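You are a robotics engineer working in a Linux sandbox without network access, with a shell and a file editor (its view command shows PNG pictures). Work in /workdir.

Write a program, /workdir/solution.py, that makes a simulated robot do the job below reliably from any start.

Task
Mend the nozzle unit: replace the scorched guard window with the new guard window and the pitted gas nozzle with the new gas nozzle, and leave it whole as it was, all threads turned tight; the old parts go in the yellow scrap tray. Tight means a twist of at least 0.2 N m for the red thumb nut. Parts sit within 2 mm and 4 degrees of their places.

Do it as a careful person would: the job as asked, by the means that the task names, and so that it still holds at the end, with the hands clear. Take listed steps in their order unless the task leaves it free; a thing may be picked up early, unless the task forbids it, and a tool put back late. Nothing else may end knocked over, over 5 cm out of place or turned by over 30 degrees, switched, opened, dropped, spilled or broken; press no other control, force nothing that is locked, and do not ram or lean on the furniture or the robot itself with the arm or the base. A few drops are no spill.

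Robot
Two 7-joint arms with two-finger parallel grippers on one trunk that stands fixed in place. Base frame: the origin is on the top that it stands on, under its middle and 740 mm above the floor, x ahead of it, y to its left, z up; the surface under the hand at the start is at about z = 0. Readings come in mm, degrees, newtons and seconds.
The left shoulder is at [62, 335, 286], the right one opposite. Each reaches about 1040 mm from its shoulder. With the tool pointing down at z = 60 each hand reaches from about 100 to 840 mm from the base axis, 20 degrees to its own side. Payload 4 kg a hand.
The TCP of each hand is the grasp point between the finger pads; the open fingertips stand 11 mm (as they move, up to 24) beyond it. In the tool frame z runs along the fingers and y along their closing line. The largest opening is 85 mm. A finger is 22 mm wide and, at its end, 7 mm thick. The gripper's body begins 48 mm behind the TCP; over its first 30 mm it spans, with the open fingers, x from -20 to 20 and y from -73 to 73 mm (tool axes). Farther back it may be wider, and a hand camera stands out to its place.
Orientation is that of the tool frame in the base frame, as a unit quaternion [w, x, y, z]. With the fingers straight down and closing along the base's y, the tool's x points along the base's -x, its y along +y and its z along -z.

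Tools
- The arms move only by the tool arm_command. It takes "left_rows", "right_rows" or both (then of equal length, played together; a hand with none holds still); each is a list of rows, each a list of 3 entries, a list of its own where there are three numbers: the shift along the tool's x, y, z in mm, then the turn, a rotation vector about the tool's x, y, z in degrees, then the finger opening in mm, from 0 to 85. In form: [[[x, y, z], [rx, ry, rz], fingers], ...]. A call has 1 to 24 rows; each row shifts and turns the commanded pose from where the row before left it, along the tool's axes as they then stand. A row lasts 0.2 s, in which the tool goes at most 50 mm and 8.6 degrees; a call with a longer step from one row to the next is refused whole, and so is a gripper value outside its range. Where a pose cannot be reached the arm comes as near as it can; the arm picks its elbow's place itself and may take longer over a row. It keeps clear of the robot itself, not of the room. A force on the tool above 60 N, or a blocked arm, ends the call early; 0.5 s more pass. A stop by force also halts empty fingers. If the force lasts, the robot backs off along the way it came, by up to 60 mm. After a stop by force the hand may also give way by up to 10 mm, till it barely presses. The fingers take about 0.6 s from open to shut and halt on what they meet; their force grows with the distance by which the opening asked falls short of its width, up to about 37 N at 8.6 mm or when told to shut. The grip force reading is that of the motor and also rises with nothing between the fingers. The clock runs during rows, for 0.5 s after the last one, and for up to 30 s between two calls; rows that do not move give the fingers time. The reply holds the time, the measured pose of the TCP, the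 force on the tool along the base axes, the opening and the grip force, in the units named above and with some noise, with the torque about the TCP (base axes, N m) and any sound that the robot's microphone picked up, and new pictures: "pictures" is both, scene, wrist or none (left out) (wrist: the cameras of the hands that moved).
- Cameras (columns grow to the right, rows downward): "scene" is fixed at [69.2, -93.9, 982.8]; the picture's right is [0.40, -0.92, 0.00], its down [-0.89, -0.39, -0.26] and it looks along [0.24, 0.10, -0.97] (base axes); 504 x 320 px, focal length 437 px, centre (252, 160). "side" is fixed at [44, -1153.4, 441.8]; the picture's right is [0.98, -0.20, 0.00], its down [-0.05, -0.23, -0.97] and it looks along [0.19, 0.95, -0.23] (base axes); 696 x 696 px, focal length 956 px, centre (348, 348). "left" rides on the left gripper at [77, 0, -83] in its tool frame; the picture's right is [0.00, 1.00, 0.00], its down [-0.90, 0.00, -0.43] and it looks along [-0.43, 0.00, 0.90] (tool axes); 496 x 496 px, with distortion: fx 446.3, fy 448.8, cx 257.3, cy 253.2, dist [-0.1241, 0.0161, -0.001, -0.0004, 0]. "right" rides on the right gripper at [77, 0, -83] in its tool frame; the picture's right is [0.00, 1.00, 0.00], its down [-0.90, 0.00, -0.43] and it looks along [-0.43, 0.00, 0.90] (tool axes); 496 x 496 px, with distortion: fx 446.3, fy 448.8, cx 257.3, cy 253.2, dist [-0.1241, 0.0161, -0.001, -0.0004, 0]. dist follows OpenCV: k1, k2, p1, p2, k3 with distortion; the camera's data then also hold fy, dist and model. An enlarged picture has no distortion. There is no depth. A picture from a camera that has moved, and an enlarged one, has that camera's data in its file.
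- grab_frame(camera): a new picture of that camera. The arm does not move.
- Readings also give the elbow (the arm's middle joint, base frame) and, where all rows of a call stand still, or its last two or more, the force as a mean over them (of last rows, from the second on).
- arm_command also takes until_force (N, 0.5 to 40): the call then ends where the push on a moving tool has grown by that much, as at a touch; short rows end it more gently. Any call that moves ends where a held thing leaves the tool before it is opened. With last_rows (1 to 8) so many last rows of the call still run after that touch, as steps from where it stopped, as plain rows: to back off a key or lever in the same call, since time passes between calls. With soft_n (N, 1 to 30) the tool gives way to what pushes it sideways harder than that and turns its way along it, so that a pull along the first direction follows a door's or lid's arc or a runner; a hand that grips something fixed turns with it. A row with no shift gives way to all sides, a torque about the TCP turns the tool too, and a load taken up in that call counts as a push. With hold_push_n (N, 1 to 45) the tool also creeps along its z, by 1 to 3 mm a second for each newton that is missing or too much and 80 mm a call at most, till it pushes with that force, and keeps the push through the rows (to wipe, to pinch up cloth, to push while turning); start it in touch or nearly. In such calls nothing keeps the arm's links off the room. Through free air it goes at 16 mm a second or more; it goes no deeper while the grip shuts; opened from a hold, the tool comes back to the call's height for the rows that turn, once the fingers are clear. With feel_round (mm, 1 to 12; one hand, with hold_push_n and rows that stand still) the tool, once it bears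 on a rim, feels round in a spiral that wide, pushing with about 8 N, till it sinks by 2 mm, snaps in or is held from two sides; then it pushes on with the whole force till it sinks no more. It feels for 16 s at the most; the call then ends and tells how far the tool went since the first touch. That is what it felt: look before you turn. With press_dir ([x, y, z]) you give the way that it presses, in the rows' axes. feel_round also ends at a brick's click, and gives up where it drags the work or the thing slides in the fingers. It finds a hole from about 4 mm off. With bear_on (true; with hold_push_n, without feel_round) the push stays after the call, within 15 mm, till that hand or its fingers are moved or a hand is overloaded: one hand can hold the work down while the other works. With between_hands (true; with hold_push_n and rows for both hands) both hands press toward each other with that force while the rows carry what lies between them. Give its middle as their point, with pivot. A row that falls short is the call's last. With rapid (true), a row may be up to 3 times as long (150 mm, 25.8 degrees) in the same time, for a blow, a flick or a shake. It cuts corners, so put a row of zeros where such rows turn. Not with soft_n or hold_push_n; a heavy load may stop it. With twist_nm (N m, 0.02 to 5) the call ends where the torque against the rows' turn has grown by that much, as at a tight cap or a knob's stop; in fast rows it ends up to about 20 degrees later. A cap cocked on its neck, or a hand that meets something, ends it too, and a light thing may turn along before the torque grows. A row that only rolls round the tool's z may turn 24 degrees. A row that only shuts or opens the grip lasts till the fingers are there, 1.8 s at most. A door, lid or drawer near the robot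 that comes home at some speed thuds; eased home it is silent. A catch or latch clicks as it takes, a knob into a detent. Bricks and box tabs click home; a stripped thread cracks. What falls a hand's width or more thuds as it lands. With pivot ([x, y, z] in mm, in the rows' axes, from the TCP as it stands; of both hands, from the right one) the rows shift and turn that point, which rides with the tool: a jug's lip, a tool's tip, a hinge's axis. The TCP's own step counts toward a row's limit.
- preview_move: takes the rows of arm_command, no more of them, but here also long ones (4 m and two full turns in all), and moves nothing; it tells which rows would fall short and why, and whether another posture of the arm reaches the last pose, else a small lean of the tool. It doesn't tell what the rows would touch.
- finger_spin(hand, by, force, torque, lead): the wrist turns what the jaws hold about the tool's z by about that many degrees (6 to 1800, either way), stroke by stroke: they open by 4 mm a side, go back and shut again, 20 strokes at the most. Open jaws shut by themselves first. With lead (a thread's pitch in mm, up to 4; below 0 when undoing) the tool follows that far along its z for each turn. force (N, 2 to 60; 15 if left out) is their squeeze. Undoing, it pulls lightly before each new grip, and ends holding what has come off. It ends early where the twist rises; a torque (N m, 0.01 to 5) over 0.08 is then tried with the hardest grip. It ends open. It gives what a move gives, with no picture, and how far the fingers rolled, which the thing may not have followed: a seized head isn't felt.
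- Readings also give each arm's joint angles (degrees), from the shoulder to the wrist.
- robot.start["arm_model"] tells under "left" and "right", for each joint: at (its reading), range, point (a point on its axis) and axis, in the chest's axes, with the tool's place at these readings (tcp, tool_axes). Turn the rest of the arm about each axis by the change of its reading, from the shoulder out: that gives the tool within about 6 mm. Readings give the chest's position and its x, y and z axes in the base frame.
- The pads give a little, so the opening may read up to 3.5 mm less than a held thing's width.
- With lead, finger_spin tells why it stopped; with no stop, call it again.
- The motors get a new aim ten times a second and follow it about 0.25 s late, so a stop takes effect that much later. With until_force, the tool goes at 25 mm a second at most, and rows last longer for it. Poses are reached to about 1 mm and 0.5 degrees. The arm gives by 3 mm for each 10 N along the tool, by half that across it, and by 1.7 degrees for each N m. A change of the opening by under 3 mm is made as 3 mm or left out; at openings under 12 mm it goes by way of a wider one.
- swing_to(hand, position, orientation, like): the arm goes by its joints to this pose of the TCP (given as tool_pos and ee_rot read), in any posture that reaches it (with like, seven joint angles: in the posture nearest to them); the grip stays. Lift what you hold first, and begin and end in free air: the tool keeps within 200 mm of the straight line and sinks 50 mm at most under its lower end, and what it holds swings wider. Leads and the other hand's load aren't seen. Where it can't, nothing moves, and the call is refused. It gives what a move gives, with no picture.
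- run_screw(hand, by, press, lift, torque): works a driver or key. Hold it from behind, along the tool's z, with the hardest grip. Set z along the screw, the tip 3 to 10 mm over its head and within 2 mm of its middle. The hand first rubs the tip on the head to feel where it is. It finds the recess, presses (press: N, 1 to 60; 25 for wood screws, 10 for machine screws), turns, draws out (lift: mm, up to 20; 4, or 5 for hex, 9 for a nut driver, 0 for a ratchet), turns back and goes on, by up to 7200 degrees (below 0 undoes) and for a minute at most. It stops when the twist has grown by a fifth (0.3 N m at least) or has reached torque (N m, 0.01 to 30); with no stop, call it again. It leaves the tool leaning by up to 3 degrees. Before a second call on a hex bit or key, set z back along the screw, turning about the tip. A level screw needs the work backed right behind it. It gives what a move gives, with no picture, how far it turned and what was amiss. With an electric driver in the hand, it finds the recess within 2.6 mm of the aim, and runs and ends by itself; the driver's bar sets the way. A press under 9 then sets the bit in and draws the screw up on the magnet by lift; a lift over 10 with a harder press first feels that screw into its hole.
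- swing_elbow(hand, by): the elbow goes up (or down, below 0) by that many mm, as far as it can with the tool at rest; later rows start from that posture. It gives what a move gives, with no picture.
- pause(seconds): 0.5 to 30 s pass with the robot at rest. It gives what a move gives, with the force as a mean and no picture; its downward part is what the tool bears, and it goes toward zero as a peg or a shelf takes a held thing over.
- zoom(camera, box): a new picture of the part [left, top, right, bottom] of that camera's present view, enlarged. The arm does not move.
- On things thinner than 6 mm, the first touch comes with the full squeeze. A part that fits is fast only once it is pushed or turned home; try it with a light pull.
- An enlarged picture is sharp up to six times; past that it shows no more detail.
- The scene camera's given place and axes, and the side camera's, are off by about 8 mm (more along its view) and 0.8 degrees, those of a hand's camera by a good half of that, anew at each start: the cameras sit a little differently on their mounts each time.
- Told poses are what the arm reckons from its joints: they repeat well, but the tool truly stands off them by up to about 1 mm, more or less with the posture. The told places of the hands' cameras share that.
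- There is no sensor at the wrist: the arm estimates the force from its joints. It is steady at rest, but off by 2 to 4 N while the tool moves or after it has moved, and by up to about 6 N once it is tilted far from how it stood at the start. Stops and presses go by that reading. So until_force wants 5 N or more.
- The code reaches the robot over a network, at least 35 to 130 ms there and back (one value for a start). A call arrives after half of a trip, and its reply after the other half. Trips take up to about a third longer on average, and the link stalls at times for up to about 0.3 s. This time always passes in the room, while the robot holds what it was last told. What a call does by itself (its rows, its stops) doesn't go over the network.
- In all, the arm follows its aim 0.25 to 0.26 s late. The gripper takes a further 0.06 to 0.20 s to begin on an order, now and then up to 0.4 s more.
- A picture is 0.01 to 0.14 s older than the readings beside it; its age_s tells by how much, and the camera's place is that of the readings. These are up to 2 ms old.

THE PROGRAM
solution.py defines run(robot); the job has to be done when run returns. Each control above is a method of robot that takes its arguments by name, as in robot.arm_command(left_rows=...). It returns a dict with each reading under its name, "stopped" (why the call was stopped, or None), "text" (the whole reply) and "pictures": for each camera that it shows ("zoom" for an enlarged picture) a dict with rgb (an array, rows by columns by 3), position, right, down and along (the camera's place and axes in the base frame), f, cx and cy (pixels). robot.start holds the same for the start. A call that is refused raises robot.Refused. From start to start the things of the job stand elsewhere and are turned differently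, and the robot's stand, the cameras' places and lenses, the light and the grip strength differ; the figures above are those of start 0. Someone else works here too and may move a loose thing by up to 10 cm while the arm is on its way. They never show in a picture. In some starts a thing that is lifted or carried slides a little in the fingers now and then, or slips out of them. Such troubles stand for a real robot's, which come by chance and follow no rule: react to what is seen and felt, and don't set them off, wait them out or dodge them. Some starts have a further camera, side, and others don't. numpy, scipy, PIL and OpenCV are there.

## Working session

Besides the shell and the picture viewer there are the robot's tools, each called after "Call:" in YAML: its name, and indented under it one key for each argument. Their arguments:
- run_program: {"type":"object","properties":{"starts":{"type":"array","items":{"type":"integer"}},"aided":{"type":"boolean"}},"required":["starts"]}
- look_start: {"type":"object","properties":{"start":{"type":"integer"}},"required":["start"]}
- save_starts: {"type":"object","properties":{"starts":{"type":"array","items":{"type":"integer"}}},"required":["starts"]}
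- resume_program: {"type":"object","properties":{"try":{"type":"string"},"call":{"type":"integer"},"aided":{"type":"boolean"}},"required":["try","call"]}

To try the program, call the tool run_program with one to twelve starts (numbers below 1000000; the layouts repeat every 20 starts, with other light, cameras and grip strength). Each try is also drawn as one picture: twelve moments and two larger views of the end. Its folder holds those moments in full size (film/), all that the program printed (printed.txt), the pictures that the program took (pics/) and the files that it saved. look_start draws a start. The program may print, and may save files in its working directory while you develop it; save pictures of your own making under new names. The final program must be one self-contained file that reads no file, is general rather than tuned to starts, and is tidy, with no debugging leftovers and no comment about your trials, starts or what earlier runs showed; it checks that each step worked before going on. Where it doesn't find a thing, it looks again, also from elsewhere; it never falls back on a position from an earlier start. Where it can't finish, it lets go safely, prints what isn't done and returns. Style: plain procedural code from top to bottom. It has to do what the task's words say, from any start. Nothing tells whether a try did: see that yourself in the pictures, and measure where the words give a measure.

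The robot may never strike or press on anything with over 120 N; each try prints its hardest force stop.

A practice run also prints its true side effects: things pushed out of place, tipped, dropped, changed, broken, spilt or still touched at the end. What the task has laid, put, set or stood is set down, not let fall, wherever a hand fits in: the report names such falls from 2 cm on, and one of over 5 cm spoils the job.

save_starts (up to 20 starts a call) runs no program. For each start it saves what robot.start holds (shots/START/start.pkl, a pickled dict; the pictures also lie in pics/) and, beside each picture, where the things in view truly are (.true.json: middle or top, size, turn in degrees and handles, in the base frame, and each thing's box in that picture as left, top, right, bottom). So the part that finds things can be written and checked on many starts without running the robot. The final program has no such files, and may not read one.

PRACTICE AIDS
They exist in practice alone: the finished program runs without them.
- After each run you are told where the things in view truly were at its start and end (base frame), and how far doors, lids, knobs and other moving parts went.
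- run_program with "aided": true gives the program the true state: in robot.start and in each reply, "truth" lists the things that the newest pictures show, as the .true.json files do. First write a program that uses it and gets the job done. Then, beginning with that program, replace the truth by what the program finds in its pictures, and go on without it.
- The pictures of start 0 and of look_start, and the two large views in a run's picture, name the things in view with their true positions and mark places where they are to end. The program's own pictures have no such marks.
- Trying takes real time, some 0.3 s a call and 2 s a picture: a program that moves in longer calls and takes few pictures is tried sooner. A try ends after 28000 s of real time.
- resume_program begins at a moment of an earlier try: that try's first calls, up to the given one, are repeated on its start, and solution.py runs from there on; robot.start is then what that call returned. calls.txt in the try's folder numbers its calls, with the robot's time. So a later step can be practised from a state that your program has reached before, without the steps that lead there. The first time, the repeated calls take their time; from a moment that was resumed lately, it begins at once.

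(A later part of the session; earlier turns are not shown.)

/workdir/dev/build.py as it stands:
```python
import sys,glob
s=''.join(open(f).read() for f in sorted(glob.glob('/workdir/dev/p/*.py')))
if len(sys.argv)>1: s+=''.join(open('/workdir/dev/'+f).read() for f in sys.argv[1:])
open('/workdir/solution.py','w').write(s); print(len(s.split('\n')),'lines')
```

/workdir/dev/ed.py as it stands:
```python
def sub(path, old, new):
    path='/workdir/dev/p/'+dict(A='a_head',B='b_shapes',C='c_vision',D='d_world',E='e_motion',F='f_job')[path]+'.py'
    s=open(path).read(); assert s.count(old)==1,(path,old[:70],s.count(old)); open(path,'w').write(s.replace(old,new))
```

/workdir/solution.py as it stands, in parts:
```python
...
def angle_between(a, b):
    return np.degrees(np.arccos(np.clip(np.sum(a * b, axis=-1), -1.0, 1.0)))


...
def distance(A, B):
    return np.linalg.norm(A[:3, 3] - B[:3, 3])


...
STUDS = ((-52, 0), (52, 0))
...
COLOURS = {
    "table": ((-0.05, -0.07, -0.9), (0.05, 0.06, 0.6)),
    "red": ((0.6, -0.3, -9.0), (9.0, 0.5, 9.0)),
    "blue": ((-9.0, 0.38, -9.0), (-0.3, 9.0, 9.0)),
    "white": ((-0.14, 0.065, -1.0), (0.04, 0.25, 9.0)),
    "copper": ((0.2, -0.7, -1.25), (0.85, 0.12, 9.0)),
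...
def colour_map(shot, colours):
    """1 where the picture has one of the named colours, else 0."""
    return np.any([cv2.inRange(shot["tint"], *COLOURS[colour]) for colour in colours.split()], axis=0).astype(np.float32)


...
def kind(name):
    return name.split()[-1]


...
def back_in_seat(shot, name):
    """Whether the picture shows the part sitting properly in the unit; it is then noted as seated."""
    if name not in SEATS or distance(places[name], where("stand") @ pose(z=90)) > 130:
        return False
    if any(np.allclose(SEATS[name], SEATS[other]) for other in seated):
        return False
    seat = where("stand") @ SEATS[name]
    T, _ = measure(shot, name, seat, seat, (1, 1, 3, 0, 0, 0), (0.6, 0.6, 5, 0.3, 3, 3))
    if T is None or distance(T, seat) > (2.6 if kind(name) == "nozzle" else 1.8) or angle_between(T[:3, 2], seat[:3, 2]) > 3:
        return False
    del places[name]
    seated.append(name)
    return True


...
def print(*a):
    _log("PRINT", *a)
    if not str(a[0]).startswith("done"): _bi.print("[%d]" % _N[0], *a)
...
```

```bash
cd /workdir; sed -n 300,600p dev/p/f_job.py; cat dev/dbg.py dev/inj.py dev/inj_b.py dev/inj_n.py
```

```text
# ---------------------------------------------------------------- putting down

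def hover(name, destination):
    """Carries the held part to above the best goal. Returns that goal, or None."""
    goals, costs = goals_for(name, destination)
    tools = goals @ inv(now["in hand"])
    costs = costs + placing_costs(now["hand"], name, now["in hand"], goals, destination, margin_maps())
    costs += 0.05 * np.abs(wrap(yaw_of(tools) - yaw_of(tool_pose())))
    if destination == "unit" and kind(name) == "nut":
        tools, costs = stroke_poses(now["hand"], goals[0], inv(now["in hand"]))[:1], costs[:1]
    lift = dict(unit=FREE_AT[kind(name)] + 12 - SEATS[name][2, 3], tray=96, aside=25)[destination]
    for k in np.argsort(costs)[:12:4]:
        if np.isfinite(costs[k]) and travel(pose(z=lift) @ tools[k], tools[k]):
            return tools[k] @ now["in hand"]
    return None


def lower_onto(goal):
    """Lowers the held part until it bears on something. True if that is at the goal."""
    tool = goal @ inv(now["in hand"])
    if move(pose(z=10) @ tool, 5, until_force=9):
        move(pose(z=-12) @ tool, 3, until_force=6)
    if foot_height() > goal[2, 3] + 4:
        measure_held(look())
    return foot_height() < goal[2, 3] + 4


def tray_stays(shot):
    """Whether the tray is where it was; if not, it and what is in it are located anew."""
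    contents = [name for name in places if in_tray(name)]
    if still_there(shot, "tray", 12):
        return True
    for name in contents:
        spot(shot, name, places["tray"][:2, 3], 160)
    return False


def set_down(name, destination):
    """Sets the held part down in the tray or aside on the table. True if it was let go there."""
    goal = hover(name, destination)
    if goal is None:
        return False
    shot = look()
    measure_held(shot)
    if destination == "tray" and not tray_stays(shot):
        return False
    if not lower_onto(goal):
        cv2.circle(now["bare table"], cells(goal[:3, 3]).astype(int).tolist(), 20, 0, cv2.FILLED)
        rise(40)
        return False
    let_go(goal)
    draw_back(name)
    return True


def line_up(name):
    """Carries the held part over its seat and lines it up there by sight. Returns the goal, or None."""
    goal = hover(name, "unit")
    if goal is None:
        return None
    goal = inv(where("stand")) @ goal
    shot = look()
    if not measure_held(shot):
        return None
    remeasure_unit(shot)
    goal = where("stand") @ goal
    move(pose(z=FREE_AT[kind(name)] + 4 - goal[2, 3]) @ goal @ inv(now["in hand"]), 4, until_force=9)
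    return goal


def insert(name):
    """Seats the held part in the unit, feeling for the way where it catches. True if it was let go there."""
    goal = line_up(name)
    if goal is None:
        return False
    for _ in range(3):
        rise(goal[2, 3] - 10 - foot_height(), 2.5, until_force=9)
        if foot_height() < goal[2, 3] + 1.5:
            break
        play([tool_pose()] * 2, hold_push_n=10, feel_round=3)
    if foot_height() > goal[2, 3] + 2:
        rise(FREE_AT[kind(name)] + 10 - foot_height(), 8)
        return False
    let_go(goal)
    draw_back(name)
    return True


# ---------------------------------------------------------------- the thumb nuts

PITCH, STROKE = 1.25, 280.0
LEAD = PITCH * STROKE / 360


def on_stud(name):
    T = inv(where("stand")) @ where(name)
    return kind(name) == "nut" and T[2, 2] > 0.95 and T[2, 3] > 90 and np.linalg.norm(T[:2, 3] - STUDS, axis=1).min() < 4


def roll(by, advance, **options):
    """Rolls the tool clockwise about its own axis and advances it along that."""
    shares = np.linspace(0, 1, int(np.ceil(abs(by) / 23.5)) + 1)[1:]
    return play([tool_pose() @ pose(z=share * advance, yaw=share * by) for share in shares], **options)


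def on_thread():
    """Whether the gripped nut holds against a light pull."""
    height = tool_pose()[2, 3]
    rise(3.5)
    fast = tool_pose()[2, 3] - height < 1.4
    rise(-3.5)
    return fast


def roll_back(by, height):
    """Opens the fingers and rolls them round the nut, to the given height."""
    set_fingers(36)
    roll(by, tool_pose()[2, 3] - height)
    if abs(tool_pose()[2, 3] - height) > 1.5:
        rise(height - tool_pose()[2, 3])


def unscrew(name):
    """Turns the nut off its stud and lifts it. False if it is not in the hand afterwards."""
    grip, maps = grasp(name, 0), margin_maps(name, *seated)
    costs = {hand: pose_costs(hand, stroke_poses(hand, where(name), grip), hand_points(name), maps).mean()
             + 30 * (hand != now["hand"]) for hand in arms}
    for hand in sorted(costs, key=costs.get):
        start = inv(where(name)) @ stroke_poses(hand, where(name), grip)[-1]
        if np.isfinite(costs[hand]) and approach(name, hand, start):
            break
    else:
        return False
    height, last_height = (where(name) @ grip)[2, 3], STUD_TOP - 0.5 + grip[2, 3]
    for strokes in range(1, 17):
        set_fingers(0)
        if not roll(-STROKE, -LEAD):
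            set_fingers(GRIPS["nut"][1])
            rise(50)
            park()
            return False
        if strokes >= 4 and not (gripping(name) and on_thread()):
            break
        roll_back(STROKE, min(height + strokes * LEAD, last_height))
    else:
        raise RuntimeError(f"the {name} does not come off")
    take(name, grip)
    now["in hand"] = held_as(name, grip)
    rise(14, 7)
    return True


def screw_on(name):
    """Starts the held nut on its stud and turns it down tight. True if it was let go there."""
    goal = line_up(name)
    if goal is None:
        return False
    rise(-10, 2, until_force=6)
    roll(STROKE, 0, hold_push_n=5)
    if not on_thread():
        rise(14, 7)
        return False
    height, left = (goal @ grasp(name, 0))[2, 3], foot_height() - goal[2, 3]
    let_go(goal)
    for _ in range(7):
        roll_back(-STROKE, height + max(left, 0))
        set_fingers(0)
        roll(STROKE, np.clip(left, 0, LEAD))
        left -= LEAD
    roll_back(-STROKE / 2, height + 1)
    tight = tighten(height + 1)
    draw_back(name)
    return tight


def tighten(height):
    """Spins the nut on until the wrist feels well over the twist that the task asks for, then hand-tight."""
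    for _ in range(5):
        now["reply"] = now["robot"].finger_spin(hand=now["hand"], by=300, force=30, torque=0.3, lead=PITCH)
        if "twist" in (now["reply"]["stopped"] or ""):
            set_fingers(0)
            roll(70, 0)
            set_fingers(GRIPS["nut"][1])
            return True
        rise(height - tool_pose()[2, 3])
    return False


# ---------------------------------------------------------------- the job

STEPS = [("first nut", "aside"), ("second nut", "aside"), ("retainer", "aside"), ("old nozzle", "tray"),
         ("block", "aside"), ("old window", "tray"), ("new window", "unit"), ("block", "unit"),
         ("new nozzle", "unit"), ("retainer", "unit"), ("first nut", "unit"), ("second nut", "unit")]


def arrived(name, destination):
    if destination == "aside":
        return name in places and places[name][2, 2] > 0.99 and not on_unit(name, places[name])
    return name in seated if destination == "unit" else in_tray(name)


def put(name, destination):
    if destination != "unit":
        return set_down(name, destination)
    return screw_on(name) if kind(name) == "nut" else insert(name)


def bring(name, destination):
    """Takes the part to the unit, the tray or aside, until it has been set there and is seen to stay.

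    A part that can't be put there as it is held is set aside and gripped anew."""
    misses = 0
    for _ in range(24):
        try:
            if unscrew(name) if on_stud(name) else pick(name, destination, misses):
                misses = 0
                for place in [destination] * 2 + ["aside"] * 3:
                    if now["held"] and put(name, place) and arrived(name, destination):
                        return
            else:
                misses += 1
        except Slipped:
            after_slip(name)
        if now["held"] or misses > 11:
            break
    if not arrived(name, destination):
        raise RuntimeError(f"the {name} could not be put where it belongs")


def check_tray():
    """Makes sure that both old parts lie in the tray."""
    find("tray")
    for name in ("old nozzle", "old window"):
        find(name)
        if not in_tray(name):
            bring(name, "tray")


def give_up():
    """Sets down what the hand holds, or opens it where it is, and lifts it clear."""
    if now["held"]:
        with suppress(Exception):
            hover(now["held"], "aside")
        with suppress(Slipped):
            rise(-foot_height() - 15, 4, until_force=7)
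    now["held"] = None
    set_fingers(min(reading("opening") + 12, 85))
    rise(70)


def run(robot):
    now.update({"robot": robot, "reply": robot.start, "hand": "right", "held": None, "scene shift": pose()})
    for hand in ("left", "right"):
        base = np.add(robot.start["arm_model"][hand]["point"][0], robot.start["chest position"])
        arms[hand] = dict(shoulder=np.r_[base[:2], robot.start["chest position"][2]], opening=85)
    to_do = list(STEPS)
    try:
        survey()
        while to_do:
            bring(*to_do[0])
            print("done: %s to %s" % to_do.pop(0))
        check_tray()
        print("done: the unit is mended and the old parts lie in the tray")
    except Exception as trouble:
        print(f"stopped: {trouble}")
        print("not done: " + (", ".join("%s to %s" % step for step in to_do) or "the last look into the tray"))
        give_up()
    park()


# ================= debug wrapper (development only)
import time as _time, traceback as _tb, pickle as _pk, builtins as _bi
import warnings as _w; _w.simplefilter("ignore")
np.set_printoptions(precision=1, suppress=True, linewidth=250)
_LOG = open("log.txt", "w"); _D = [0]; _N = [0]; _TR = {}; _SHOTS = []
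_NAMES = {"new window": "new guard window", "old window": "scorched guard window", "new nozzle": "new gas nozzle", "old nozzle": "pitted gas nozzle",
          "block": "cross jet block", "retainer": "nozzle retainer", "first nut": "red thumb nut", "second nut": "red thumb nut", "tray": "yellow scrap tray"}
def _log(*a):
    _LOG.write("%3d %6.1f " % (_N[0], now.get("reply", {}).get("t", 0)) + "  " * _D[0] + " ".join(map(str, a)) + "\n"); _LOG.flush()
def _s(x):
    if isinstance(x, np.ndarray) and x.shape == (4, 4):
        e = Rotation.from_matrix(x[:3, :3]).as_euler("ZYX", degrees=True)
        return "<%.1f %.1f %.1f|%.1f %.1f %.1f>" % (*x[:3, 3], *e)
    if isinstance(x, dict): return "shot"
    if isinstance(x, (tuple, list)): return "(" + ",".join(_s(y) for y in x[:6]) + (",..%d" % len(x) if len(x) > 6 else "") + ")"
    if isinstance(x, (float, np.floating)): return "%.2f" % x
    return str(x)
def _truth(name, T):
    c = [t for t in _TR.get(_NAMES.get(name), []) if "centre" in t]
    if not c or T is None: return ""
    h = dict(HEIGHTS, tray=30)[kind(name)]; mid = apply(T, np.array([[0, 0, h / 2]]))[0]
    t = min(c, key=lambda t: np.linalg.norm(mid - t["centre"]))
    return "ERR %s yaw %.1f tilt %s" % (mid - t["centre"], 0 if kind(name) in ROUND else wrap(2 * (yaw_of(T) - t["yaw"])) / 2, t.get("tilt"))
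def _trace(fname, enter=True, extra=None):
    f = globals()[fname]
    def g(*a, **k):
        if enter: _log(fname, *map(_s, a))
        _D[0] += 1; t0 = _time.process_time()
        try: r = f(*a, **k)
        finally: _D[0] -= 1
        _log("->" if enter else fname + " " + " ".join(_s(x) for x in a[:2]) + " ->", fname if enter else "", _s(r), extra(a, r) if extra else "", "" if enter else "cpu %.1f" % (_time.process_time() - t0))
        return r
    globals()[fname] = g
for _f in "bring drag_clear pick approach unscrew screw_on insert line_up set_down find park survey look_over lower_onto hover".split():
    if _f in globals(): _trace(_f)
_trace("measure", False, lambda a, r: _truth(a[1], r[0]) + " raw %.2f" % _FIT[0])
_trace("spot", False, lambda a, r: _s(places.get(a[1])) + _truth(a[1], places.get(a[1])))
_trace("calibrate", True, lambda a, r: _s(inv(arms[a[0]]["told mount"]) @ arms[a[0]].get("mount", np.eye(4))) + _s(arms[a[0]]["unit"]))
_trace("remeasure_unit", False, lambda a, r: _s(where("stand")) + " raw %.2f" % _FIT[0])
_trace("measure_held", False, lambda a, r: _s(inv(now["in hand"])))
_trace("take", False, lambda a, r: _s(inv(now["in hand"])))
for _f in "spot_unit plan_grips still_there on_thread back_in_seat travel".split():
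    if _f in globals(): _trace(_f, False)
_FIT = [0]; _fe = fit_edges
def fit_edges(*a, **k):
    r = _fe(*a, **k); _FIT[0] = r[1]; return r
_look = look
def look(*a, **k):
    shot = _look(*a, **k)
    _SHOTS.append(dict(n=_N[0], hand=now["hand"], T=shot["T"], tool=shot["tool"], opening=reading("opening"), held=now["held"], in_hand=now.get("in hand"),
                       places=dict(places), seated=list(seated), unit=arms[now["hand"]].get("unit"), truth=dict(_TR),
                       pic=dict(now["reply"]["pictures"][now["hand"]], rgb=cv2.imencode(".png", now["reply"]["pictures"][now["hand"]]["rgb"])[1])))
    return shot
def print(*a):
    _log("PRINT", *a)
    if not str(a[0]).startswith("done"): _bi.print("[%d]" % _N[0], *a)
class _Robot:
    def __init__(s, r): s.r = r; s.start = r.start; s.Refused = r.Refused; s.note(r.start)
    def note(s, r):
        new = {}
        for t in r.get("truth") or []: new.setdefault(t["name"], []).append(t)
        _TR.update(new)
    def __getattr__(s, name):
        def call(**k):
            _N[0] += 1
            r = getattr(s.r, name)(**k); s.note(r); h = now["hand"]
            if name == "preview_move":
                if "every row is in reach" not in r["text"]: _log("* preview", r["text"][:400])
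            elif h + "_tool_pos" in r:
                now["reply"] = r; rows = k.get(h + "_rows", [])
                _log("*", h[0].upper(), name[:9], len(rows), {a: b for a, b in k.items() if "rows" not in a and a not in ("hand", "position", "orientation")} or "", _s(tool_pose()),
                     "o %.1f" % r[h + "_opening"], "F", np.array(r[h + "_force"]), "Tz %.2f" % r[h + "_wrist_torque"][2], "j7 %.0f" % r[h + "_joint angles"][6], "el %.0f,%.0f,%.0f" % tuple(r[h + "_elbow"]),
                     "STOP " + str(r["stopped"]) if r["stopped"] else "", " / ".join(l for l in r["text"].split("\n") if any(w in l.lower() for w in ("sound", "heard", "short", "thud", "crack", "felt", "rolled")))[:300])
            else: _log("*", name)
            return r
        return call
_gu = give_up
def give_up():
    _log(_tb.format_exc()); _gu()
_run = run
def run(robot):
    try: _run(_Robot(robot))
    except Exception:
        _log(_tb.format_exc()); _bi.print(_tb.format_exc()[-700:])
    _bi.print("t=%.0f calls=%d cpu=%.0f" % (now["reply"]["t"], _N[0], _time.process_time()))
    _pk.dump(_SHOTS, open("shots.pkl", "wb"))

# ================= fault injection (development only): opens the fingers on the way, to exercise the recovery
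_RNG = []; _PLAN = {}
_play = play; _bring = bring
def bring(name, destination):
    if not _RNG: _RNG.append(np.random.default_rng(int(abs(where("stand")[0, 3] * 1000))))
    _PLAN.clear()
    if _RNG[0].random() < _P.get(kind(name), 0): _PLAN["share"] = _RNG[0].uniform(0.05, 1)
    return _bring(name, destination)
_travel = travel
def travel(goal, then=None):
    _PLAN["on"] = bool(now["held"])
    try: return _travel(goal, then)
    finally: _PLAN["on"] = False
def play(poses, **options):
    if _PLAN.get("on") and "share" in _PLAN and now["held"]:
        k = max(1, int(min(len(poses), 21) * _PLAN.pop("share"))); h = now["hand"]; z = [0, 0, 0]
        rows = rows_through(poses[:k + 2]) + [[z, z, 0]]
        for row in rows[k - 1:]: row[2] = min(reading("opening") + 8, 85)
        now["robot"].arm_command(**{h + "_rows": rows})
        _log("PRINT INJECT", now["held"], _s(poses[k - 1] @ now["in hand"]))
        now["robot"].arm_command(**{h + "_rows": [[z, z, 0]]})
        raise Slipped
    return _play(poses, **options)
_find = find
def find(name):
    if len([1 for l in open("log.txt") if "PRINT done" in l]) >= len(STEPS): raise RuntimeError("end of test")
    _find(name)
_P = dict(block=1, nozzle=1, window=1)
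STEPS[10:] = []
_P = dict(nut=1)
STEPS[2:] = [("first nut", "unit"), ("second nut", "unit")]
```

```bash
cd /workdir; python3 dev/build.py; awk 'length>120 {print FILENAME": "FNR": "length}' dev/p/*.py; python3 -m pyflakes solution.py 2>&1 | head; python3 - <<'E'
import re,ast
s=open('/workdir/solution.py').read()
t=ast.parse(s)
names=[n.name for n in t.body if isinstance(n,(ast.FunctionDef,ast.ClassDef))]
for n in t.body:
    if isinstance(n,ast.Assign):
        for x in ast.walk(n.targets[0]):
            if isinstance(x,ast.Name): names.append(x.id)
for n in names:
    c=len(re.findall(r'\b'+n+r'\b',s))
    if c<2: print('unused',n)
print(len(names))
print([n.name for n in t.body if isinstance(n,ast.FunctionDef) and not ast.get_docstring(n)])
E
grep -n -i -E "start [0-9]|trial|run [0-9]|debug|truth|open\(|pickle" solution.py
```

```text
1489 lines
dev/p/c_vision.py: 148: 121
dev/p/d_world.py: 150: 125
dev/p/f_job.py: 396: 121
python3.13: No module named pyflakes
unused run
157
['wrap', 'yaw_of', 'angle_between', 'unit_length', 'distance', 'box', 'hand_shape', 'camera_pose', 'project', 'in_picture', 'pixels', 'fill', 'kind', 'where', 'bodies', 'all_but', 'is_over', 'in_tray', 'on_unit', 'whole_unit', 'cells', 'widened', 'hull_points', 'margin_maps', 'reading', 'tool_pose', 'gripping', 'rows_through', 'move', 'rise', 'set_fingers', 'wrist_roll', 'in_reach', 'raise_elbow', 'use', 'look_at_scene', 'hand_points', 'spins', 'foot_height', 'on_stud', 'arrived', 'put', 'run']
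```

```bash
cd /workdir; python3 - <<'E'
exec(open('/workdir/dev/ed.py').read())
sub('C','''    return np.any([cv2.inRange(shot["tint"], *COLOURS[colour]) for colour in colours.split()], axis=0).astype(np.float32)
''','''    masks = [cv2.inRange(shot["tint"], *COLOURS[colour]) for colour in colours.split()]
    return np.any(masks, axis=0).astype(np.float32)
''')
sub('D','''    if T is None or distance(T, seat) > (2.6 if kind(name) == "nozzle" else 1.8) or angle_between(T[:3, 2], seat[:3, 2]) > 3:
''','''    allowed = 2.6 if kind(name) == "nozzle" else 1.8
    if T is None or distance(T, seat) > allowed or angle_between(T[:3, 2], seat[:3, 2]) > 3:
''')
sub('F','''    return kind(name) == "nut" and T[2, 2] > 0.95 and T[2, 3] > 90 and np.linalg.norm(T[:2, 3] - STUDS, axis=1).min() < 4
''','''    off_stud = np.linalg.norm(T[:2, 3] - STUDS, axis=1).min()
    return kind(name) == "nut" and T[2, 2] > 0.95 and T[2, 3] > 90 and off_stud < 4
''')
E
python3 dev/build.py; awk 'length>120 {print FILENAME": "FNR": "length}' solution.py; timeout 550 python3 dev/fake.py 5 2>&1 | tail -5; cp -r dev/p dev/p_v5
```

```text
1492 lines
5 t=525 calls=265 pics=70 cpu=7 firstnut R -79/0>160,55 170 | seconnut R -86/0>210,180 170 | retainer R 90/0>385,-145 -0 | old nzle L -50/0>154,-170 -86 | blockock L -90/15>285,330 -0 | old wdow L -50/0>160,-106 -86 | new wdow L -87/-0>285,30 -80 | blockock L -0/15>285,30 -90 | new nzle R 69/0>285,30 70 | retainer R -0/0>285,30 90 | firstnut R 80/0>285,82 -79 | seconnut R -10/0>285,-22 -86
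```

Call:
run_program:
  starts: [413,414,415,416,417,418,419,420,421,422,423,424]
  aided: false

```text
start 413: the program ran to its end; ended at 942 s after 492 calls; force stops 0; side effects: none; picture: runs/026_start413/film.png
truly, at the start (base frame, mm): new guard window middle [373.0, 221.0, 7.0], turned -35.0 degrees; cross jet block middle [335.0, -20.0, 79.0], turned -90.0 degrees; new gas nozzle middle [176.0, 5.0, 24.0], turned 25.0 degrees; nozzle retainer middle [335.0, -20.0, 95.0], turned -90.0 degrees; red thumb nut middle [335.0, 32.0, 106.0], turned -90.0 degrees; red thumb nut middle [335.0, -72.0, 106.0], turned -90.0 degrees; pitted gas nozzle middle [335.0, -20.0, 110.0], turned -90.0 degrees; yellow scrap tray top [311.0, -257.0, 4.0], turned -78.0 degrees; nozzle unit leaflet middle [564.0, -130.0, 133.0], turned -91.0 degrees; yellow scrap tray middle [311.0, -257.0, 15.0], turned -78.0 degrees
truly, at the end (base frame, mm): new guard window middle [335.0, -20.0, 69.0], turned -36.0 degrees; cross jet block middle [335.0, -20.0, 79.0], turned -90.0 degrees; new gas nozzle middle [335.0, -20.0, 110.0], turned -54.0 degrees; nozzle retainer middle [335.0, -20.0, 95.0], turned -90.0 degrees; red thumb nut middle [335.0, 32.0, 106.0], turned 40.0 degrees; red thumb nut middle [335.0, -72.0, 106.0], turned 78.0 degrees; scorched guard window middle [317.0, -289.0, 11.0], turned -89.0 degrees; pitted gas nozzle middle [305.0, -226.0, 28.0], turned -58.0 degrees; yellow scrap tray top [311.0, -257.0, 4.0], turned -78.0 degrees
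done: first nut to aside
done: second nut to aside
the retainer slipped out of the fingers
done: retainer to aside
done: old nozzle to tray
done: block to aside
done: old window to tray
done: new window to unit
done: block to unit
the new nozzle slipped out of the fingers
done: new nozzle to unit
done: retainer to unit
done: first nut to unit
done: second nut to unit
done: the unit is mended and the old parts lie in the tray

start 414: the program ran to its end; ended at 887 s after 441 calls; force stops 0; side effects: none; picture: runs/026_start414/film.png
truly, at the start (base frame, mm): new guard window middle [263.0, 293.0, 7.0], turned -178.0 degrees; cross jet block middle [285.0, -20.0, 79.0], turned -90.0 degrees; new gas nozzle middle [161.0, -17.0, 24.0], turned -37.0 degrees; nozzle retainer middle [285.0, -20.0, 95.0], turned -90.0 degrees; red thumb nut middle [285.0, 32.0, 106.0], turned -90.0 degrees; red thumb nut middle [285.0, -72.0, 106.0], turned -90.0 degrees; pitted gas nozzle middle [285.0, -20.0, 110.0], turned -90.0 degrees; yellow scrap tray top [421.0, -304.0, 4.0], turned -127.0 degrees; nozzle unit leaflet middle [489.0, 86.0, 133.0], turned -72.0 degrees; yellow scrap tray middle [421.0, -304.0, 15.0], turned -127.0 degrees
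truly, at the end (base frame, mm): new guard window middle [285.0, -20.0, 69.0], turned -178.0 degrees; cross jet block middle [285.0, -20.0, 79.0], turned -90.0 degrees; new gas nozzle middle [285.0, -20.0, 110.0], turned -28.0 degrees; nozzle retainer middle [285.0, -20.0, 95.0], turned -90.0 degrees; red thumb nut middle [285.0, 32.0, 106.0], turned -1.0 degrees; red thumb nut middle [285.0, -72.0, 106.0], turned -23.0 degrees; scorched guard window middle [401.0, -329.0, 11.0], turned -97.0 degrees; pitted gas nozzle middle [441.0, -285.0, 28.0], turned -98.0 degrees; yellow scrap tray top [421.0, -304.0, 4.0], turned -127.0 degrees
done: first nut to aside
done: second nut to aside
done: retainer to aside
done: old nozzle to tray
done: block to aside
done: old window to tray
done: new window to unit
done: block to unit
done: new nozzle to unit
done: retainer to unit
done: first nut to unit
done: second nut to unit
done: the unit is mended and the old parts lie in the tray

start 415: the program ran to its end; ended at 832 s after 421 calls; force stops 0; side effects: none; picture: runs/026_start415/film.png
truly, at the start (base frame, mm): new guard window middle [334.0, 212.0, 7.0], turned 12.0 degrees; cross jet block middle [285.0, 30.0, 79.0], turned -90.0 degrees; new gas nozzle middle [222.0, 164.0, 24.0], turned 85.0 degrees; nozzle retainer middle [285.0, 30.0, 95.0], turned -90.0 degrees; red thumb nut middle [285.0, 82.0, 106.0], turned -90.0 degrees; red thumb nut middle [285.0, -22.0, 106.0], turned -90.0 degrees; pitted gas nozzle middle [285.0, 30.0, 110.0], turned -90.0 degrees; yellow scrap tray top [283.0, -185.0, 4.0], turned -76.0 degrees; nozzle unit leaflet middle [544.0, -51.0, 133.0], turned -80.0 degrees; yellow scrap tray middle [283.0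, -185.0, 15.0], turned -76.0 degrees
truly, at the end (base frame, mm): new guard window middle [285.0, 30.0, 69.0], turned 12.0 degrees; cross jet block middle [285.0, 30.0, 79.0], turned -90.0 degrees; new gas nozzle middle [285.0, 31.0, 110.0], turned 84.0 degrees; nozzle retainer middle [285.0, 31.0, 95.0], turned -90.0 degrees; red thumb nut middle [285.0, 82.0, 106.0], turned -92.0 degrees; red thumb nut middle [285.0, -22.0, 106.0], turned -3.0 degrees; scorched guard window middle [291.0, -218.0, 11.0], turned -106.0 degrees; pitted gas nozzle middle [273.0, -151.0, 28.0], turned -57.0 degrees; yellow scrap tray top [283.0, -186.0, 4.0], turned -76.0 degrees
done: first nut to aside
done: second nut to aside
done: retainer to aside
done: old nozzle to tray
done: block to aside
done: old window to tray
done: new window to unit
done: block to unit
done: new nozzle to unit
done: retainer to unit
done: first nut to unit
done: second nut to unit
done: the unit is mended and the old parts lie in the tray

start 416: the program ran to its end; ended at 1344 s after 663 calls; force stops 0; side effects: none; picture: runs/026_start416/film.png
truly, at the start (base frame, mm): new guard window middle [120.0, -1.0, 7.0], turned -2.0 degrees; cross jet block middle [235.0, -120.0, 79.0], turned -90.0 degrees; new gas nozzle middle [130.0, 112.0, 24.0], turned 63.0 degrees; nozzle retainer middle [235.0, -120.0, 95.0], turned -90.0 degrees; red thumb nut middle [235.0, -68.0, 106.0], turned -90.0 degrees; red thumb nut middle [235.0, -172.0, 106.0], turned -90.0 degrees; pitted gas nozzle middle [235.0, -120.0, 110.0], turned -90.0 degrees; yellow scrap tray top [215.0, -416.0, 4.0], turned -76.0 degrees; nozzle unit leaflet middle [430.0, -103.0, 133.0], turned -86.0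 degrees; bracket leaflet middle [841.0, -120.0, 133.0], turned 90.0 degrees; yellow scrap tray middle [215.0, -416.0, 15.0], turned -76.0 degrees
truly, at the end (base frame, mm): new guard window middle [235.0, -120.0, 69.0], turned 79.0 degrees; cross jet block middle [235.0, -120.0, 79.0], turned -90.0 degrees; new gas nozzle middle [235.0, -120.0, 110.0], turned 64.0 degrees; nozzle retainer middle [235.0, -120.0, 95.0], turned -90.0 degrees; red thumb nut middle [235.0, -68.0, 106.0], turned 0.0 degrees; red thumb nut middle [235.0, -172.0, 106.0], turned -10.0 degrees; scorched guard window middle [209.0, -385.0, 25.0], turned 24.0 degrees; pitted gas nozzle middle [227.0, -446.0, 17.0], turned -96.0 degrees; yellow scrap tray top [215.0, -416.0, 4.0], turned -76.0 degrees
done: first nut to aside
done: second nut to aside
done: retainer to aside
the old nozzle slipped out of the fingers
done: old nozzle to tray
the block slipped out of the fingers
the block slipped out of the fingers
done: block to aside
the old window slipped out of the fingers
done: old window to tray
done: new window to unit
done: block to unit
done: new nozzle to unit
done: retainer to unit
done: first nut to unit
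done: second nut to unit
done: the unit is mended and the old parts lie in the tray

start 417: the program ran to its end; ended at 803 s after 428 calls; force stops 0; side effects: none; picture: runs/026_start417/film.png
truly, at the start (base frame, mm): new guard window middle [334.0, 212.0, 7.0], turned -83.0 degrees; cross jet block middle [335.0, -20.0, 79.0], turned -90.0 degrees; new gas nozzle middle [243.0, -40.0, 24.0], turned 138.0 degrees; nozzle retainer middle [335.0, -20.0, 95.0], turned -90.0 degrees; red thumb nut middle [335.0, 32.0, 106.0], turned -90.0 degrees; red thumb nut middle [335.0, -72.0, 106.0], turned -90.0 degrees; pitted gas nozzle middle [335.0, -20.0, 110.0], turned -90.0 degrees; yellow scrap tray top [222.0, -286.0, 4.0], turned -71.0 degrees; nozzle unit leaflet middle [565.0, -78.0, 133.0], turned -85.0 degrees; yellow scrap tray middle [222.0, -286.0, 15.0], turned -71.0 degrees
truly, at the end (base frame, mm): new guard window middle [335.0, -20.0, 69.0], turned -83.0 degrees; cross jet block middle [335.0, -20.0, 79.0], turned -90.0 degrees; new gas nozzle middle [335.0, -20.0, 110.0], turned 158.0 degrees; nozzle retainer middle [335.0, -19.0, 95.0], turned -90.0 degrees; red thumb nut middle [335.0, 32.0, 106.0], turned -2.0 degrees; red thumb nut middle [335.0, -72.0, 106.0], turned -35.0 degrees; scorched guard window middle [232.0, -317.0, 11.0], turned -92.0 degrees; pitted gas nozzle middle [213.0, -253.0, 28.0], turned -96.0 degrees; yellow scrap tray top [222.0, -286.0, 4.0], turned -71.0 degrees
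done: first nut to aside
done: second nut to aside
done: retainer to aside
done: old nozzle to tray
done: block to aside
done: old window to tray
done: new window to unit
done: block to unit
done: new nozzle to unit
done: retainer to unit
done: first nut to unit
done: second nut to unit
done: the unit is mended and the old parts lie in the tray

start 418: the program ran to its end; ended at 798 s after 417 calls; force stops 0; side effects: none; picture: runs/026_start418/film.png
truly, at the start (base frame, mm): new guard window middle [457.0, 127.0, 7.0], turned -74.0 degrees; cross jet block middle [335.0, -20.0, 79.0], turned -90.0 degrees; new gas nozzle middle [308.0, 253.0, 24.0], turned 2.0 degrees; nozzle retainer middle [335.0, -20.0, 95.0], turned -90.0 degrees; red thumb nut middle [335.0, 32.0, 106.0], turned -90.0 degrees; red thumb nut middle [335.0, -72.0, 106.0], turned -90.0 degrees; pitted gas nozzle middle [335.0, -20.0, 110.0], turned -90.0 degrees; yellow scrap tray top [308.0, -188.0, 4.0], turned 88.0 degrees; nozzle unit leaflet middle [552.0, -143.0, 133.0], turned -84.0 degrees; yellow scrap tray middle [308.0, -188.0, 15.0], turned 88.0 degrees
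truly, at the end (base frame, mm): new guard window middle [335.0, -19.0, 69.0], turned -74.0 degrees; cross jet block middle [335.0, -20.0, 79.0], turned -90.0 degrees; new gas nozzle middle [335.0, -20.0, 110.0], turned 2.0 degrees; nozzle retainer middle [335.0, -20.0, 95.0], turned -90.0 degrees; red thumb nut middle [335.0, 32.0, 106.0], turned -48.0 degrees; red thumb nut middle [335.0, -72.0, 106.0], turned 65.0 degrees; scorched guard window middle [307.0, -220.0, 11.0], turned -72.0 degrees; pitted gas nozzle middle [306.0, -155.0, 28.0], turned -52.0 degrees; yellow scrap tray top [308.0, -188.0, 4.0], turned 88.0 degrees
done: first nut to aside
done: second nut to aside
done: retainer to aside
done: old nozzle to tray
done: block to aside
done: old window to tray
done: new window to unit
done: block to unit
done: new nozzle to unit
done: retainer to unit
done: first nut to unit
done: second nut to unit
done: the unit is mended and the old parts lie in the tray

start 419: the program ran to its end; ended at 883 s after 424 calls; force stops 0; side effects: none; picture: runs/026_start419/film.png
truly, at the start (base frame, mm): new guard window middle [166.0, -6.0, 7.0], turned -96.0 degrees; cross jet block middle [285.0, -20.0, 79.0], turned -90.0 degrees; new gas nozzle middle [358.0, 70.0, 24.0], turned 73.0 degrees; nozzle retainer middle [285.0, -20.0, 95.0], turned -90.0 degrees; red thumb nut middle [285.0, 32.0, 106.0], turned -90.0 degrees; red thumb nut middle [285.0, -72.0, 106.0], turned -90.0 degrees; pitted gas nozzle middle [285.0, -20.0, 110.0], turned -90.0 degrees; yellow scrap tray top [217.0, -331.0, 4.0], turned -119.0 degrees; nozzle unit leaflet middle [551.0, 12.0, 133.0], turned -81.0 degrees; yellow scrap tray middle [217.0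, -331.0, 15.0], turned -119.0 degrees
truly, at the end (base frame, mm): new guard window middle [285.0, -20.0, 69.0], turned -106.0 degrees; cross jet block middle [285.0, -20.0, 79.0], turned -90.0 degrees; new gas nozzle middle [285.0, -20.0, 110.0], turned -18.0 degrees; nozzle retainer middle [285.0, -19.0, 95.0], turned -90.0 degrees; red thumb nut middle [285.0, 32.0, 106.0], turned -81.0 degrees; red thumb nut middle [285.0, -72.0, 106.0], turned -14.0 degrees; scorched guard window middle [204.0, -358.0, 11.0], turned -89.0 degrees; pitted gas nozzle middle [234.0, -301.0, 28.0], turned -179.0 degrees; yellow scrap tray top [217.0, -331.0, 4.0], turned -119.0 degrees
done: first nut to aside
done: second nut to aside
done: retainer to aside
done: old nozzle to tray
done: block to aside
done: old window to tray
done: new window to unit
done: block to unit
done: new nozzle to unit
done: retainer to unit
done: first nut to unit
done: second nut to unit
done: the unit is mended and the old parts lie in the tray

start 420: the program ran to its end; ended at 768 s after 420 calls; force stops 0; side effects: none; picture: runs/026_start420/film.png
truly, at the start (base frame, mm): new guard window middle [378.0, 48.0, 7.0], turned -26.0 degrees; cross jet block middle [285.0, -20.0, 79.0], turned -90.0 degrees; new gas nozzle middle [288.0, 184.0, 24.0], turned -98.0 degrees; nozzle retainer middle [285.0, -20.0, 95.0], turned -90.0 degrees; red thumb nut middle [285.0, 32.0, 106.0], turned -90.0 degrees; red thumb nut middle [285.0, -72.0, 106.0], turned -90.0 degrees; pitted gas nozzle middle [285.0, -20.0, 110.0], turned -90.0 degrees; yellow scrap tray top [267.0, -229.0, 4.0], turned -108.0 degrees; nozzle unit leaflet middle [548.0, -19.0, 133.0], turned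 -82.0 degrees; yellow scrap tray middle [267.0, -229.0, 15.0], turned -108.0 degrees
truly, at the end (base frame, mm): new guard window middle [286.0, -20.0, 69.0], turned -16.0 degrees; cross jet block middle [285.0, -20.0, 79.0], turned -90.0 degrees; new gas nozzle middle [285.0, -20.0, 110.0], turned -98.0 degrees; nozzle retainer middle [285.0, -20.0, 95.0], turned -90.0 degrees; red thumb nut middle [285.0, 32.0, 106.0], turned 50.0 degrees; red thumb nut middle [285.0, -72.0, 106.0], turned -10.0 degrees; scorched guard window middle [277.0, -199.0, 11.0], turned -128.0 degrees; pitted gas nozzle middle [254.0, -255.0, 28.0], turned -109.0 degrees; yellow scrap tray top [267.0, -229.0, 4.0], turned -108.0 degrees
done: first nut to aside
done: second nut to aside
done: retainer to aside
done: old nozzle to tray
done: block to aside
done: old window to tray
done: new window to unit
done: block to unit
done: new nozzle to unit
done: retainer to unit
done: first nut to unit
done: second nut to unit
done: the unit is mended and the old parts lie in the tray

start 421: the program ran to its end; ended at 788 s after 418 calls; force stops 0; side effects: none; picture: runs/026_start421/film.png
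truly, at the start (base frame, mm): new guard window middle [420.0, 125.0, 7.0], turned -139.0 degrees; cross jet block middle [335.0, 30.0, 79.0], turned -90.0 degrees; new gas nozzle middle [306.0, 146.0, 24.0], turned 169.0 degrees; nozzle retainer middle [335.0, 30.0, 95.0], turned -90.0 degrees; red thumb nut middle [335.0, 82.0, 106.0], turned -90.0 degrees; red thumb nut middle [335.0, -22.0, 106.0], turned -90.0 degrees; pitted gas nozzle middle [335.0, 30.0, 110.0], turned -90.0 degrees; yellow scrap tray top [372.0, -204.0, 4.0], turned -110.0 degrees; nozzle unit leaflet middle [597.0, -28.0, 133.0], turned -91.0 degrees; yellow scrap tray middle [372.0, -204.0, 15.0], turned -110.0 degrees
truly, at the end (base frame, mm): new guard window middle [335.0, 30.0, 69.0], turned -139.0 degrees; cross jet block middle [335.0, 30.0, 79.0], turned -90.0 degrees; new gas nozzle middle [335.0, 30.0, 110.0], turned 170.0 degrees; nozzle retainer middle [335.0, 31.0, 95.0], turned -90.0 degrees; red thumb nut middle [335.0, 82.0, 106.0], turned 127.0 degrees; red thumb nut middle [335.0, -22.0, 106.0], turned 44.0 degrees; scorched guard window middle [362.0, -233.0, 11.0], turned -80.0 degrees; pitted gas nozzle middle [383.0, -173.0, 28.0], turned -139.0 degrees; yellow scrap tray top [372.0, -204.0, 4.0], turned -110.0 degrees
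done: first nut to aside
done: second nut to aside
done: retainer to aside
done: old nozzle to tray
done: block to aside
done: old window to tray
done: new window to unit
done: block to unit
done: new nozzle to unit
done: retainer to unit
done: first nut to unit
done: second nut to unit
done: the unit is mended and the old parts lie in the tray

start 422: the program ran to its end; ended at 827 s after 441 calls; force stops 0; side effects: none; picture: runs/026_start422/film.png
truly, at the start (base frame, mm): new guard window middle [153.0, 266.0, 7.0], turned -1.0 degrees; cross jet block middle [235.0, -70.0, 79.0], turned -90.0 degrees; new gas nozzle middle [302.0, 103.0, 24.0], turned -161.0 degrees; nozzle retainer middle [235.0, -70.0, 95.0], turned -90.0 degrees; red thumb nut middle [235.0, -18.0, 106.0], turned -90.0 degrees; red thumb nut middle [235.0, -122.0, 106.0], turned -90.0 degrees; pitted gas nozzle middle [235.0, -70.0, 110.0], turned -90.0 degrees; yellow scrap tray top [258.0, -288.0, 4.0], turned -101.0 degrees; nozzle unit leaflet middle [481.0, -92.0, 133.0], turned -93.0 degrees; yellow scrap tray middle [258.0, -288.0, 15.0], turned -101.0 degrees
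truly, at the end (base frame, mm): new guard window middle [235.0, -69.0, 69.0], turned 99.0 degrees; cross jet block middle [235.0, -70.0, 79.0], turned -90.0 degrees; new gas nozzle middle [236.0, -70.0, 110.0], turned -170.0 degrees; nozzle retainer middle [235.0, -70.0, 95.0], turned -90.0 degrees; red thumb nut middle [235.0, -18.0, 106.0], turned -9.0 degrees; red thumb nut middle [235.0, -122.0, 106.0], turned 6.0 degrees; scorched guard window middle [253.0, -320.0, 11.0], turned -131.0 degrees; pitted gas nozzle middle [265.0, -251.0, 28.0], turned -80.0 degrees; yellow scrap tray top [258.0, -288.0, 4.0], turned -101.0 degrees
done: first nut to aside
done: second nut to aside
done: retainer to aside
done: old nozzle to tray
done: block to aside
done: old window to tray
done: new window to unit
done: block to unit
done: new nozzle to unit
done: retainer to unit
done: first nut to unit
done: second nut to unit
done: the unit is mended and the old parts lie in the tray

start 423: the program ran to its end; ended at 849 s after 426 calls; force stops 0; side effects: none; picture: runs/026_start423/film.png
truly, at the start (base frame, mm): new guard window middle [586.0, 18.0, 7.0], turned -5.0 degrees; cross jet block middle [470.0, -15.0, 79.0], turned 0.0 degrees; new gas nozzle middle [514.0, 64.0, 24.0], turned 122.0 degrees; nozzle retainer middle [470.0, -15.0, 95.0], turned 0.0 degrees; red thumb nut middle [418.0, -15.0, 106.0], turned 0.0 degrees; red thumb nut middle [522.0, -15.0, 106.0], turned 0.0 degrees; pitted gas nozzle middle [470.0, -15.0, 110.0], turned 0.0 degrees; yellow scrap tray top [736.0, -83.0, 4.0], turned -15.0 degrees; nozzle unit leaflet middle [527.0, 209.0, 133.0], turned 2.0 degrees
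truly, at the end (base frame, mm): new guard window middle [470.0, -15.0, 69.0], turned -5.0 degrees; cross jet block middle [470.0, -15.0, 79.0], turned 0.0 degrees; new gas nozzle middle [470.0, -15.0, 110.0], turned 142.0 degrees; nozzle retainer middle [470.0, -15.0, 95.0], turned 0.0 degrees; red thumb nut middle [418.0, -15.0, 106.0], turned -171.0 degrees; red thumb nut middle [522.0, -15.0, 106.0], turned 30.0 degrees; scorched guard window middle [767.0, -90.0, 11.0], turned -5.0 degrees; pitted gas nozzle middle [705.0, -77.0, 28.0], turned 5.0 degrees; yellow scrap tray top [736.0, -83.0, 4.0], turned -15.0 degrees; bracket leaflet middle [470.0, 591.0, 133.0], turned -180.0 degrees
done: first nut to aside
done: second nut to aside
done: retainer to aside
done: old nozzle to tray
done: block to aside
done: old window to tray
done: new window to unit
done: block to unit
done: new nozzle to unit
done: retainer to unit
done: first nut to unit
done: second nut to unit
done: the unit is mended and the old parts lie in the tray

start 424: the program ran to its end; ended at 832 s after 431 calls; force stops 0; side effects: none; picture: runs/026_start424/film.png
truly, at the start (base frame, mm): new guard window middle [345.0, 113.0, 7.0], turned -11.0 degrees; cross jet block middle [335.0, -20.0, 79.0], turned -90.0 degrees; new gas nozzle middle [150.0, 144.0, 24.0], turned 16.0 degrees; nozzle retainer middle [335.0, -20.0, 95.0], turned -90.0 degrees; red thumb nut middle [335.0, 32.0, 106.0], turned -90.0 degrees; red thumb nut middle [335.0, -72.0, 106.0], turned -90.0 degrees; pitted gas nozzle middle [335.0, -20.0, 110.0], turned -90.0 degrees; yellow scrap tray top [298.0, -289.0, 4.0], turned -83.0 degrees; nozzle unit leaflet middle [610.0, -67.0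, 133.0], turned -98.0 degrees; yellow scrap tray middle [298.0, -289.0, 15.0], turned -83.0 degrees
truly, at the end (base frame, mm): new guard window middle [335.0, -20.0, 69.0], turned -9.0 degrees; cross jet block middle [335.0, -20.0, 79.0], turned -90.0 degrees; new gas nozzle middle [335.0, -20.0, 110.0], turned 15.0 degrees; nozzle retainer middle [335.0, -19.0, 95.0], turned -90.0 degrees; red thumb nut middle [335.0, 32.0, 106.0], turned -33.0 degrees; red thumb nut middle [335.0, -72.0, 106.0], turned 46.0 degrees; scorched guard window middle [295.0, -257.0, 11.0], turned -113.0 degrees; pitted gas nozzle middle [296.0, -323.0, 28.0], turned -113.0 degrees; yellow scrap tray top [298.0, -289.0, 4.0], turned -83.0 degrees
done: first nut to aside
done: second nut to aside
done: retainer to aside
done: old nozzle to tray
done: block to aside
done: old window to tray
done: new window to unit
done: block to unit
done: new nozzle to unit
done: retainer to unit
done: first nut to unit
done: second nut to unit
done: the unit is mended and the old parts lie in the tray
```

View /workdir/runs/026_start416/film.png

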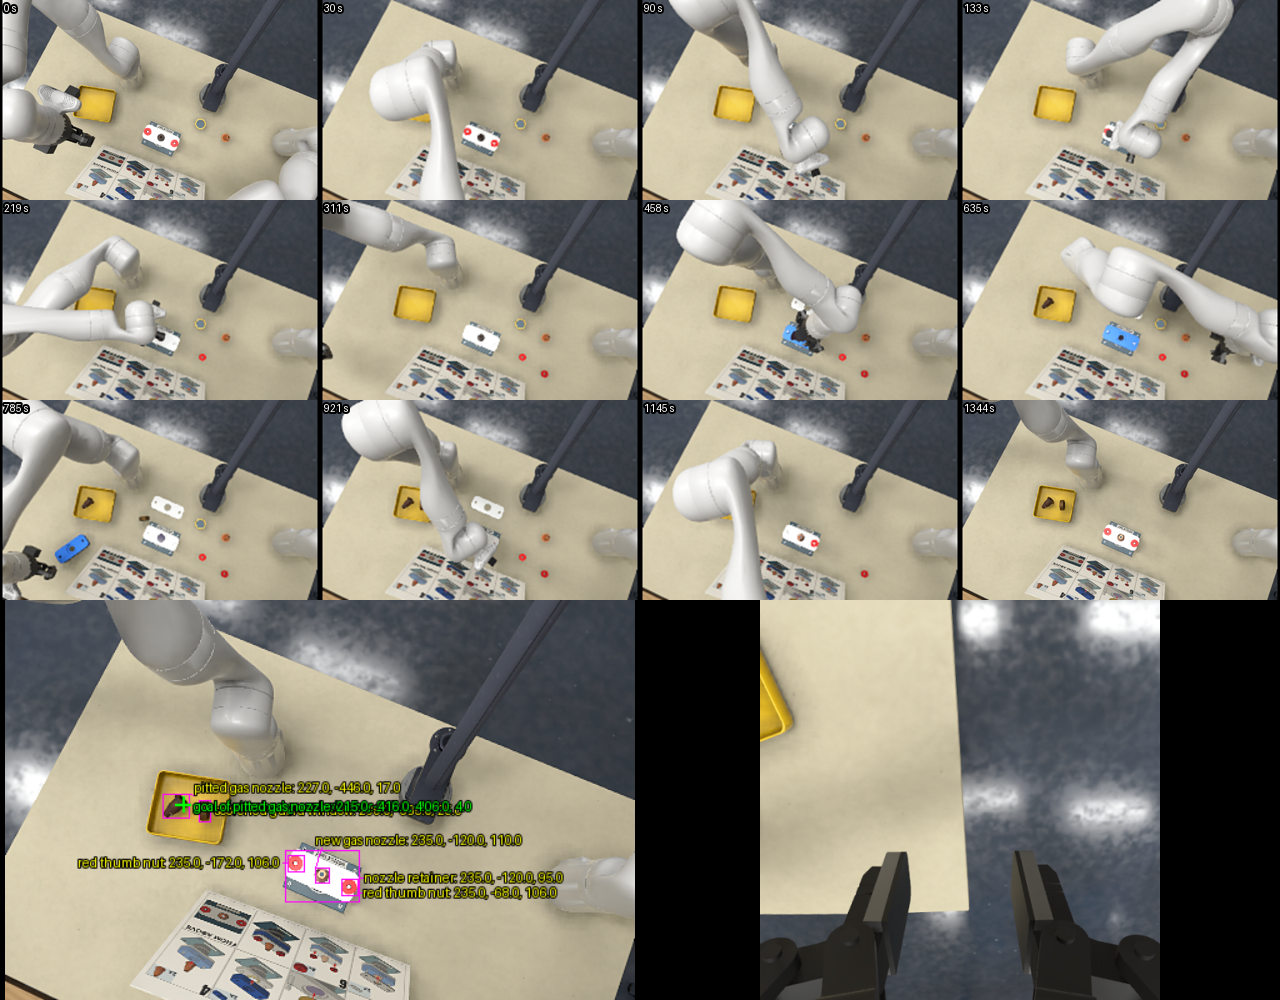

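```bash
cd /workdir; ls runs/026_start416 runs/026_start416/film; ls runs/026_start416/pics | wc -l; sed -n 1,12p runs/026_start416/calls.txt | cut -c1-200; grep -n -i -E "thud|fall|fell|left the tool|stop" runs/026_start416/calls.txt | cut -c1-220 | head -40
```

```text
runs/026_start416:
calls.txt
film
film.png
pics
printed.txt
solution.py

runs/026_start416/film:
00_0s.png
01_30s.png
02_90s.png
03_133s.png
04_219s.png
05_311s.png
06_458s.png
07_635s.png
08_785s.png
09_921s.png
10_1145s.png
11_1344s.png
294
1 0.2 s preview_move
2 5.5 s arm_command
3 7.9 s arm_command
4 10.8 s swing_to
5 10.9 s preview_move
6 16.2 s arm_command
7 17.2 s arm_command
8 24.1 s swing_to
9 24.2 s grab_frame
10 24.4 s preview_move
11 29.8 s arm_command
12 30.6 s arm_command
```

```bash
cd /workdir; cp solution.py dev/final_v5.py; python3 dev/build.py dbg.py
```

```text
1580 lines
```

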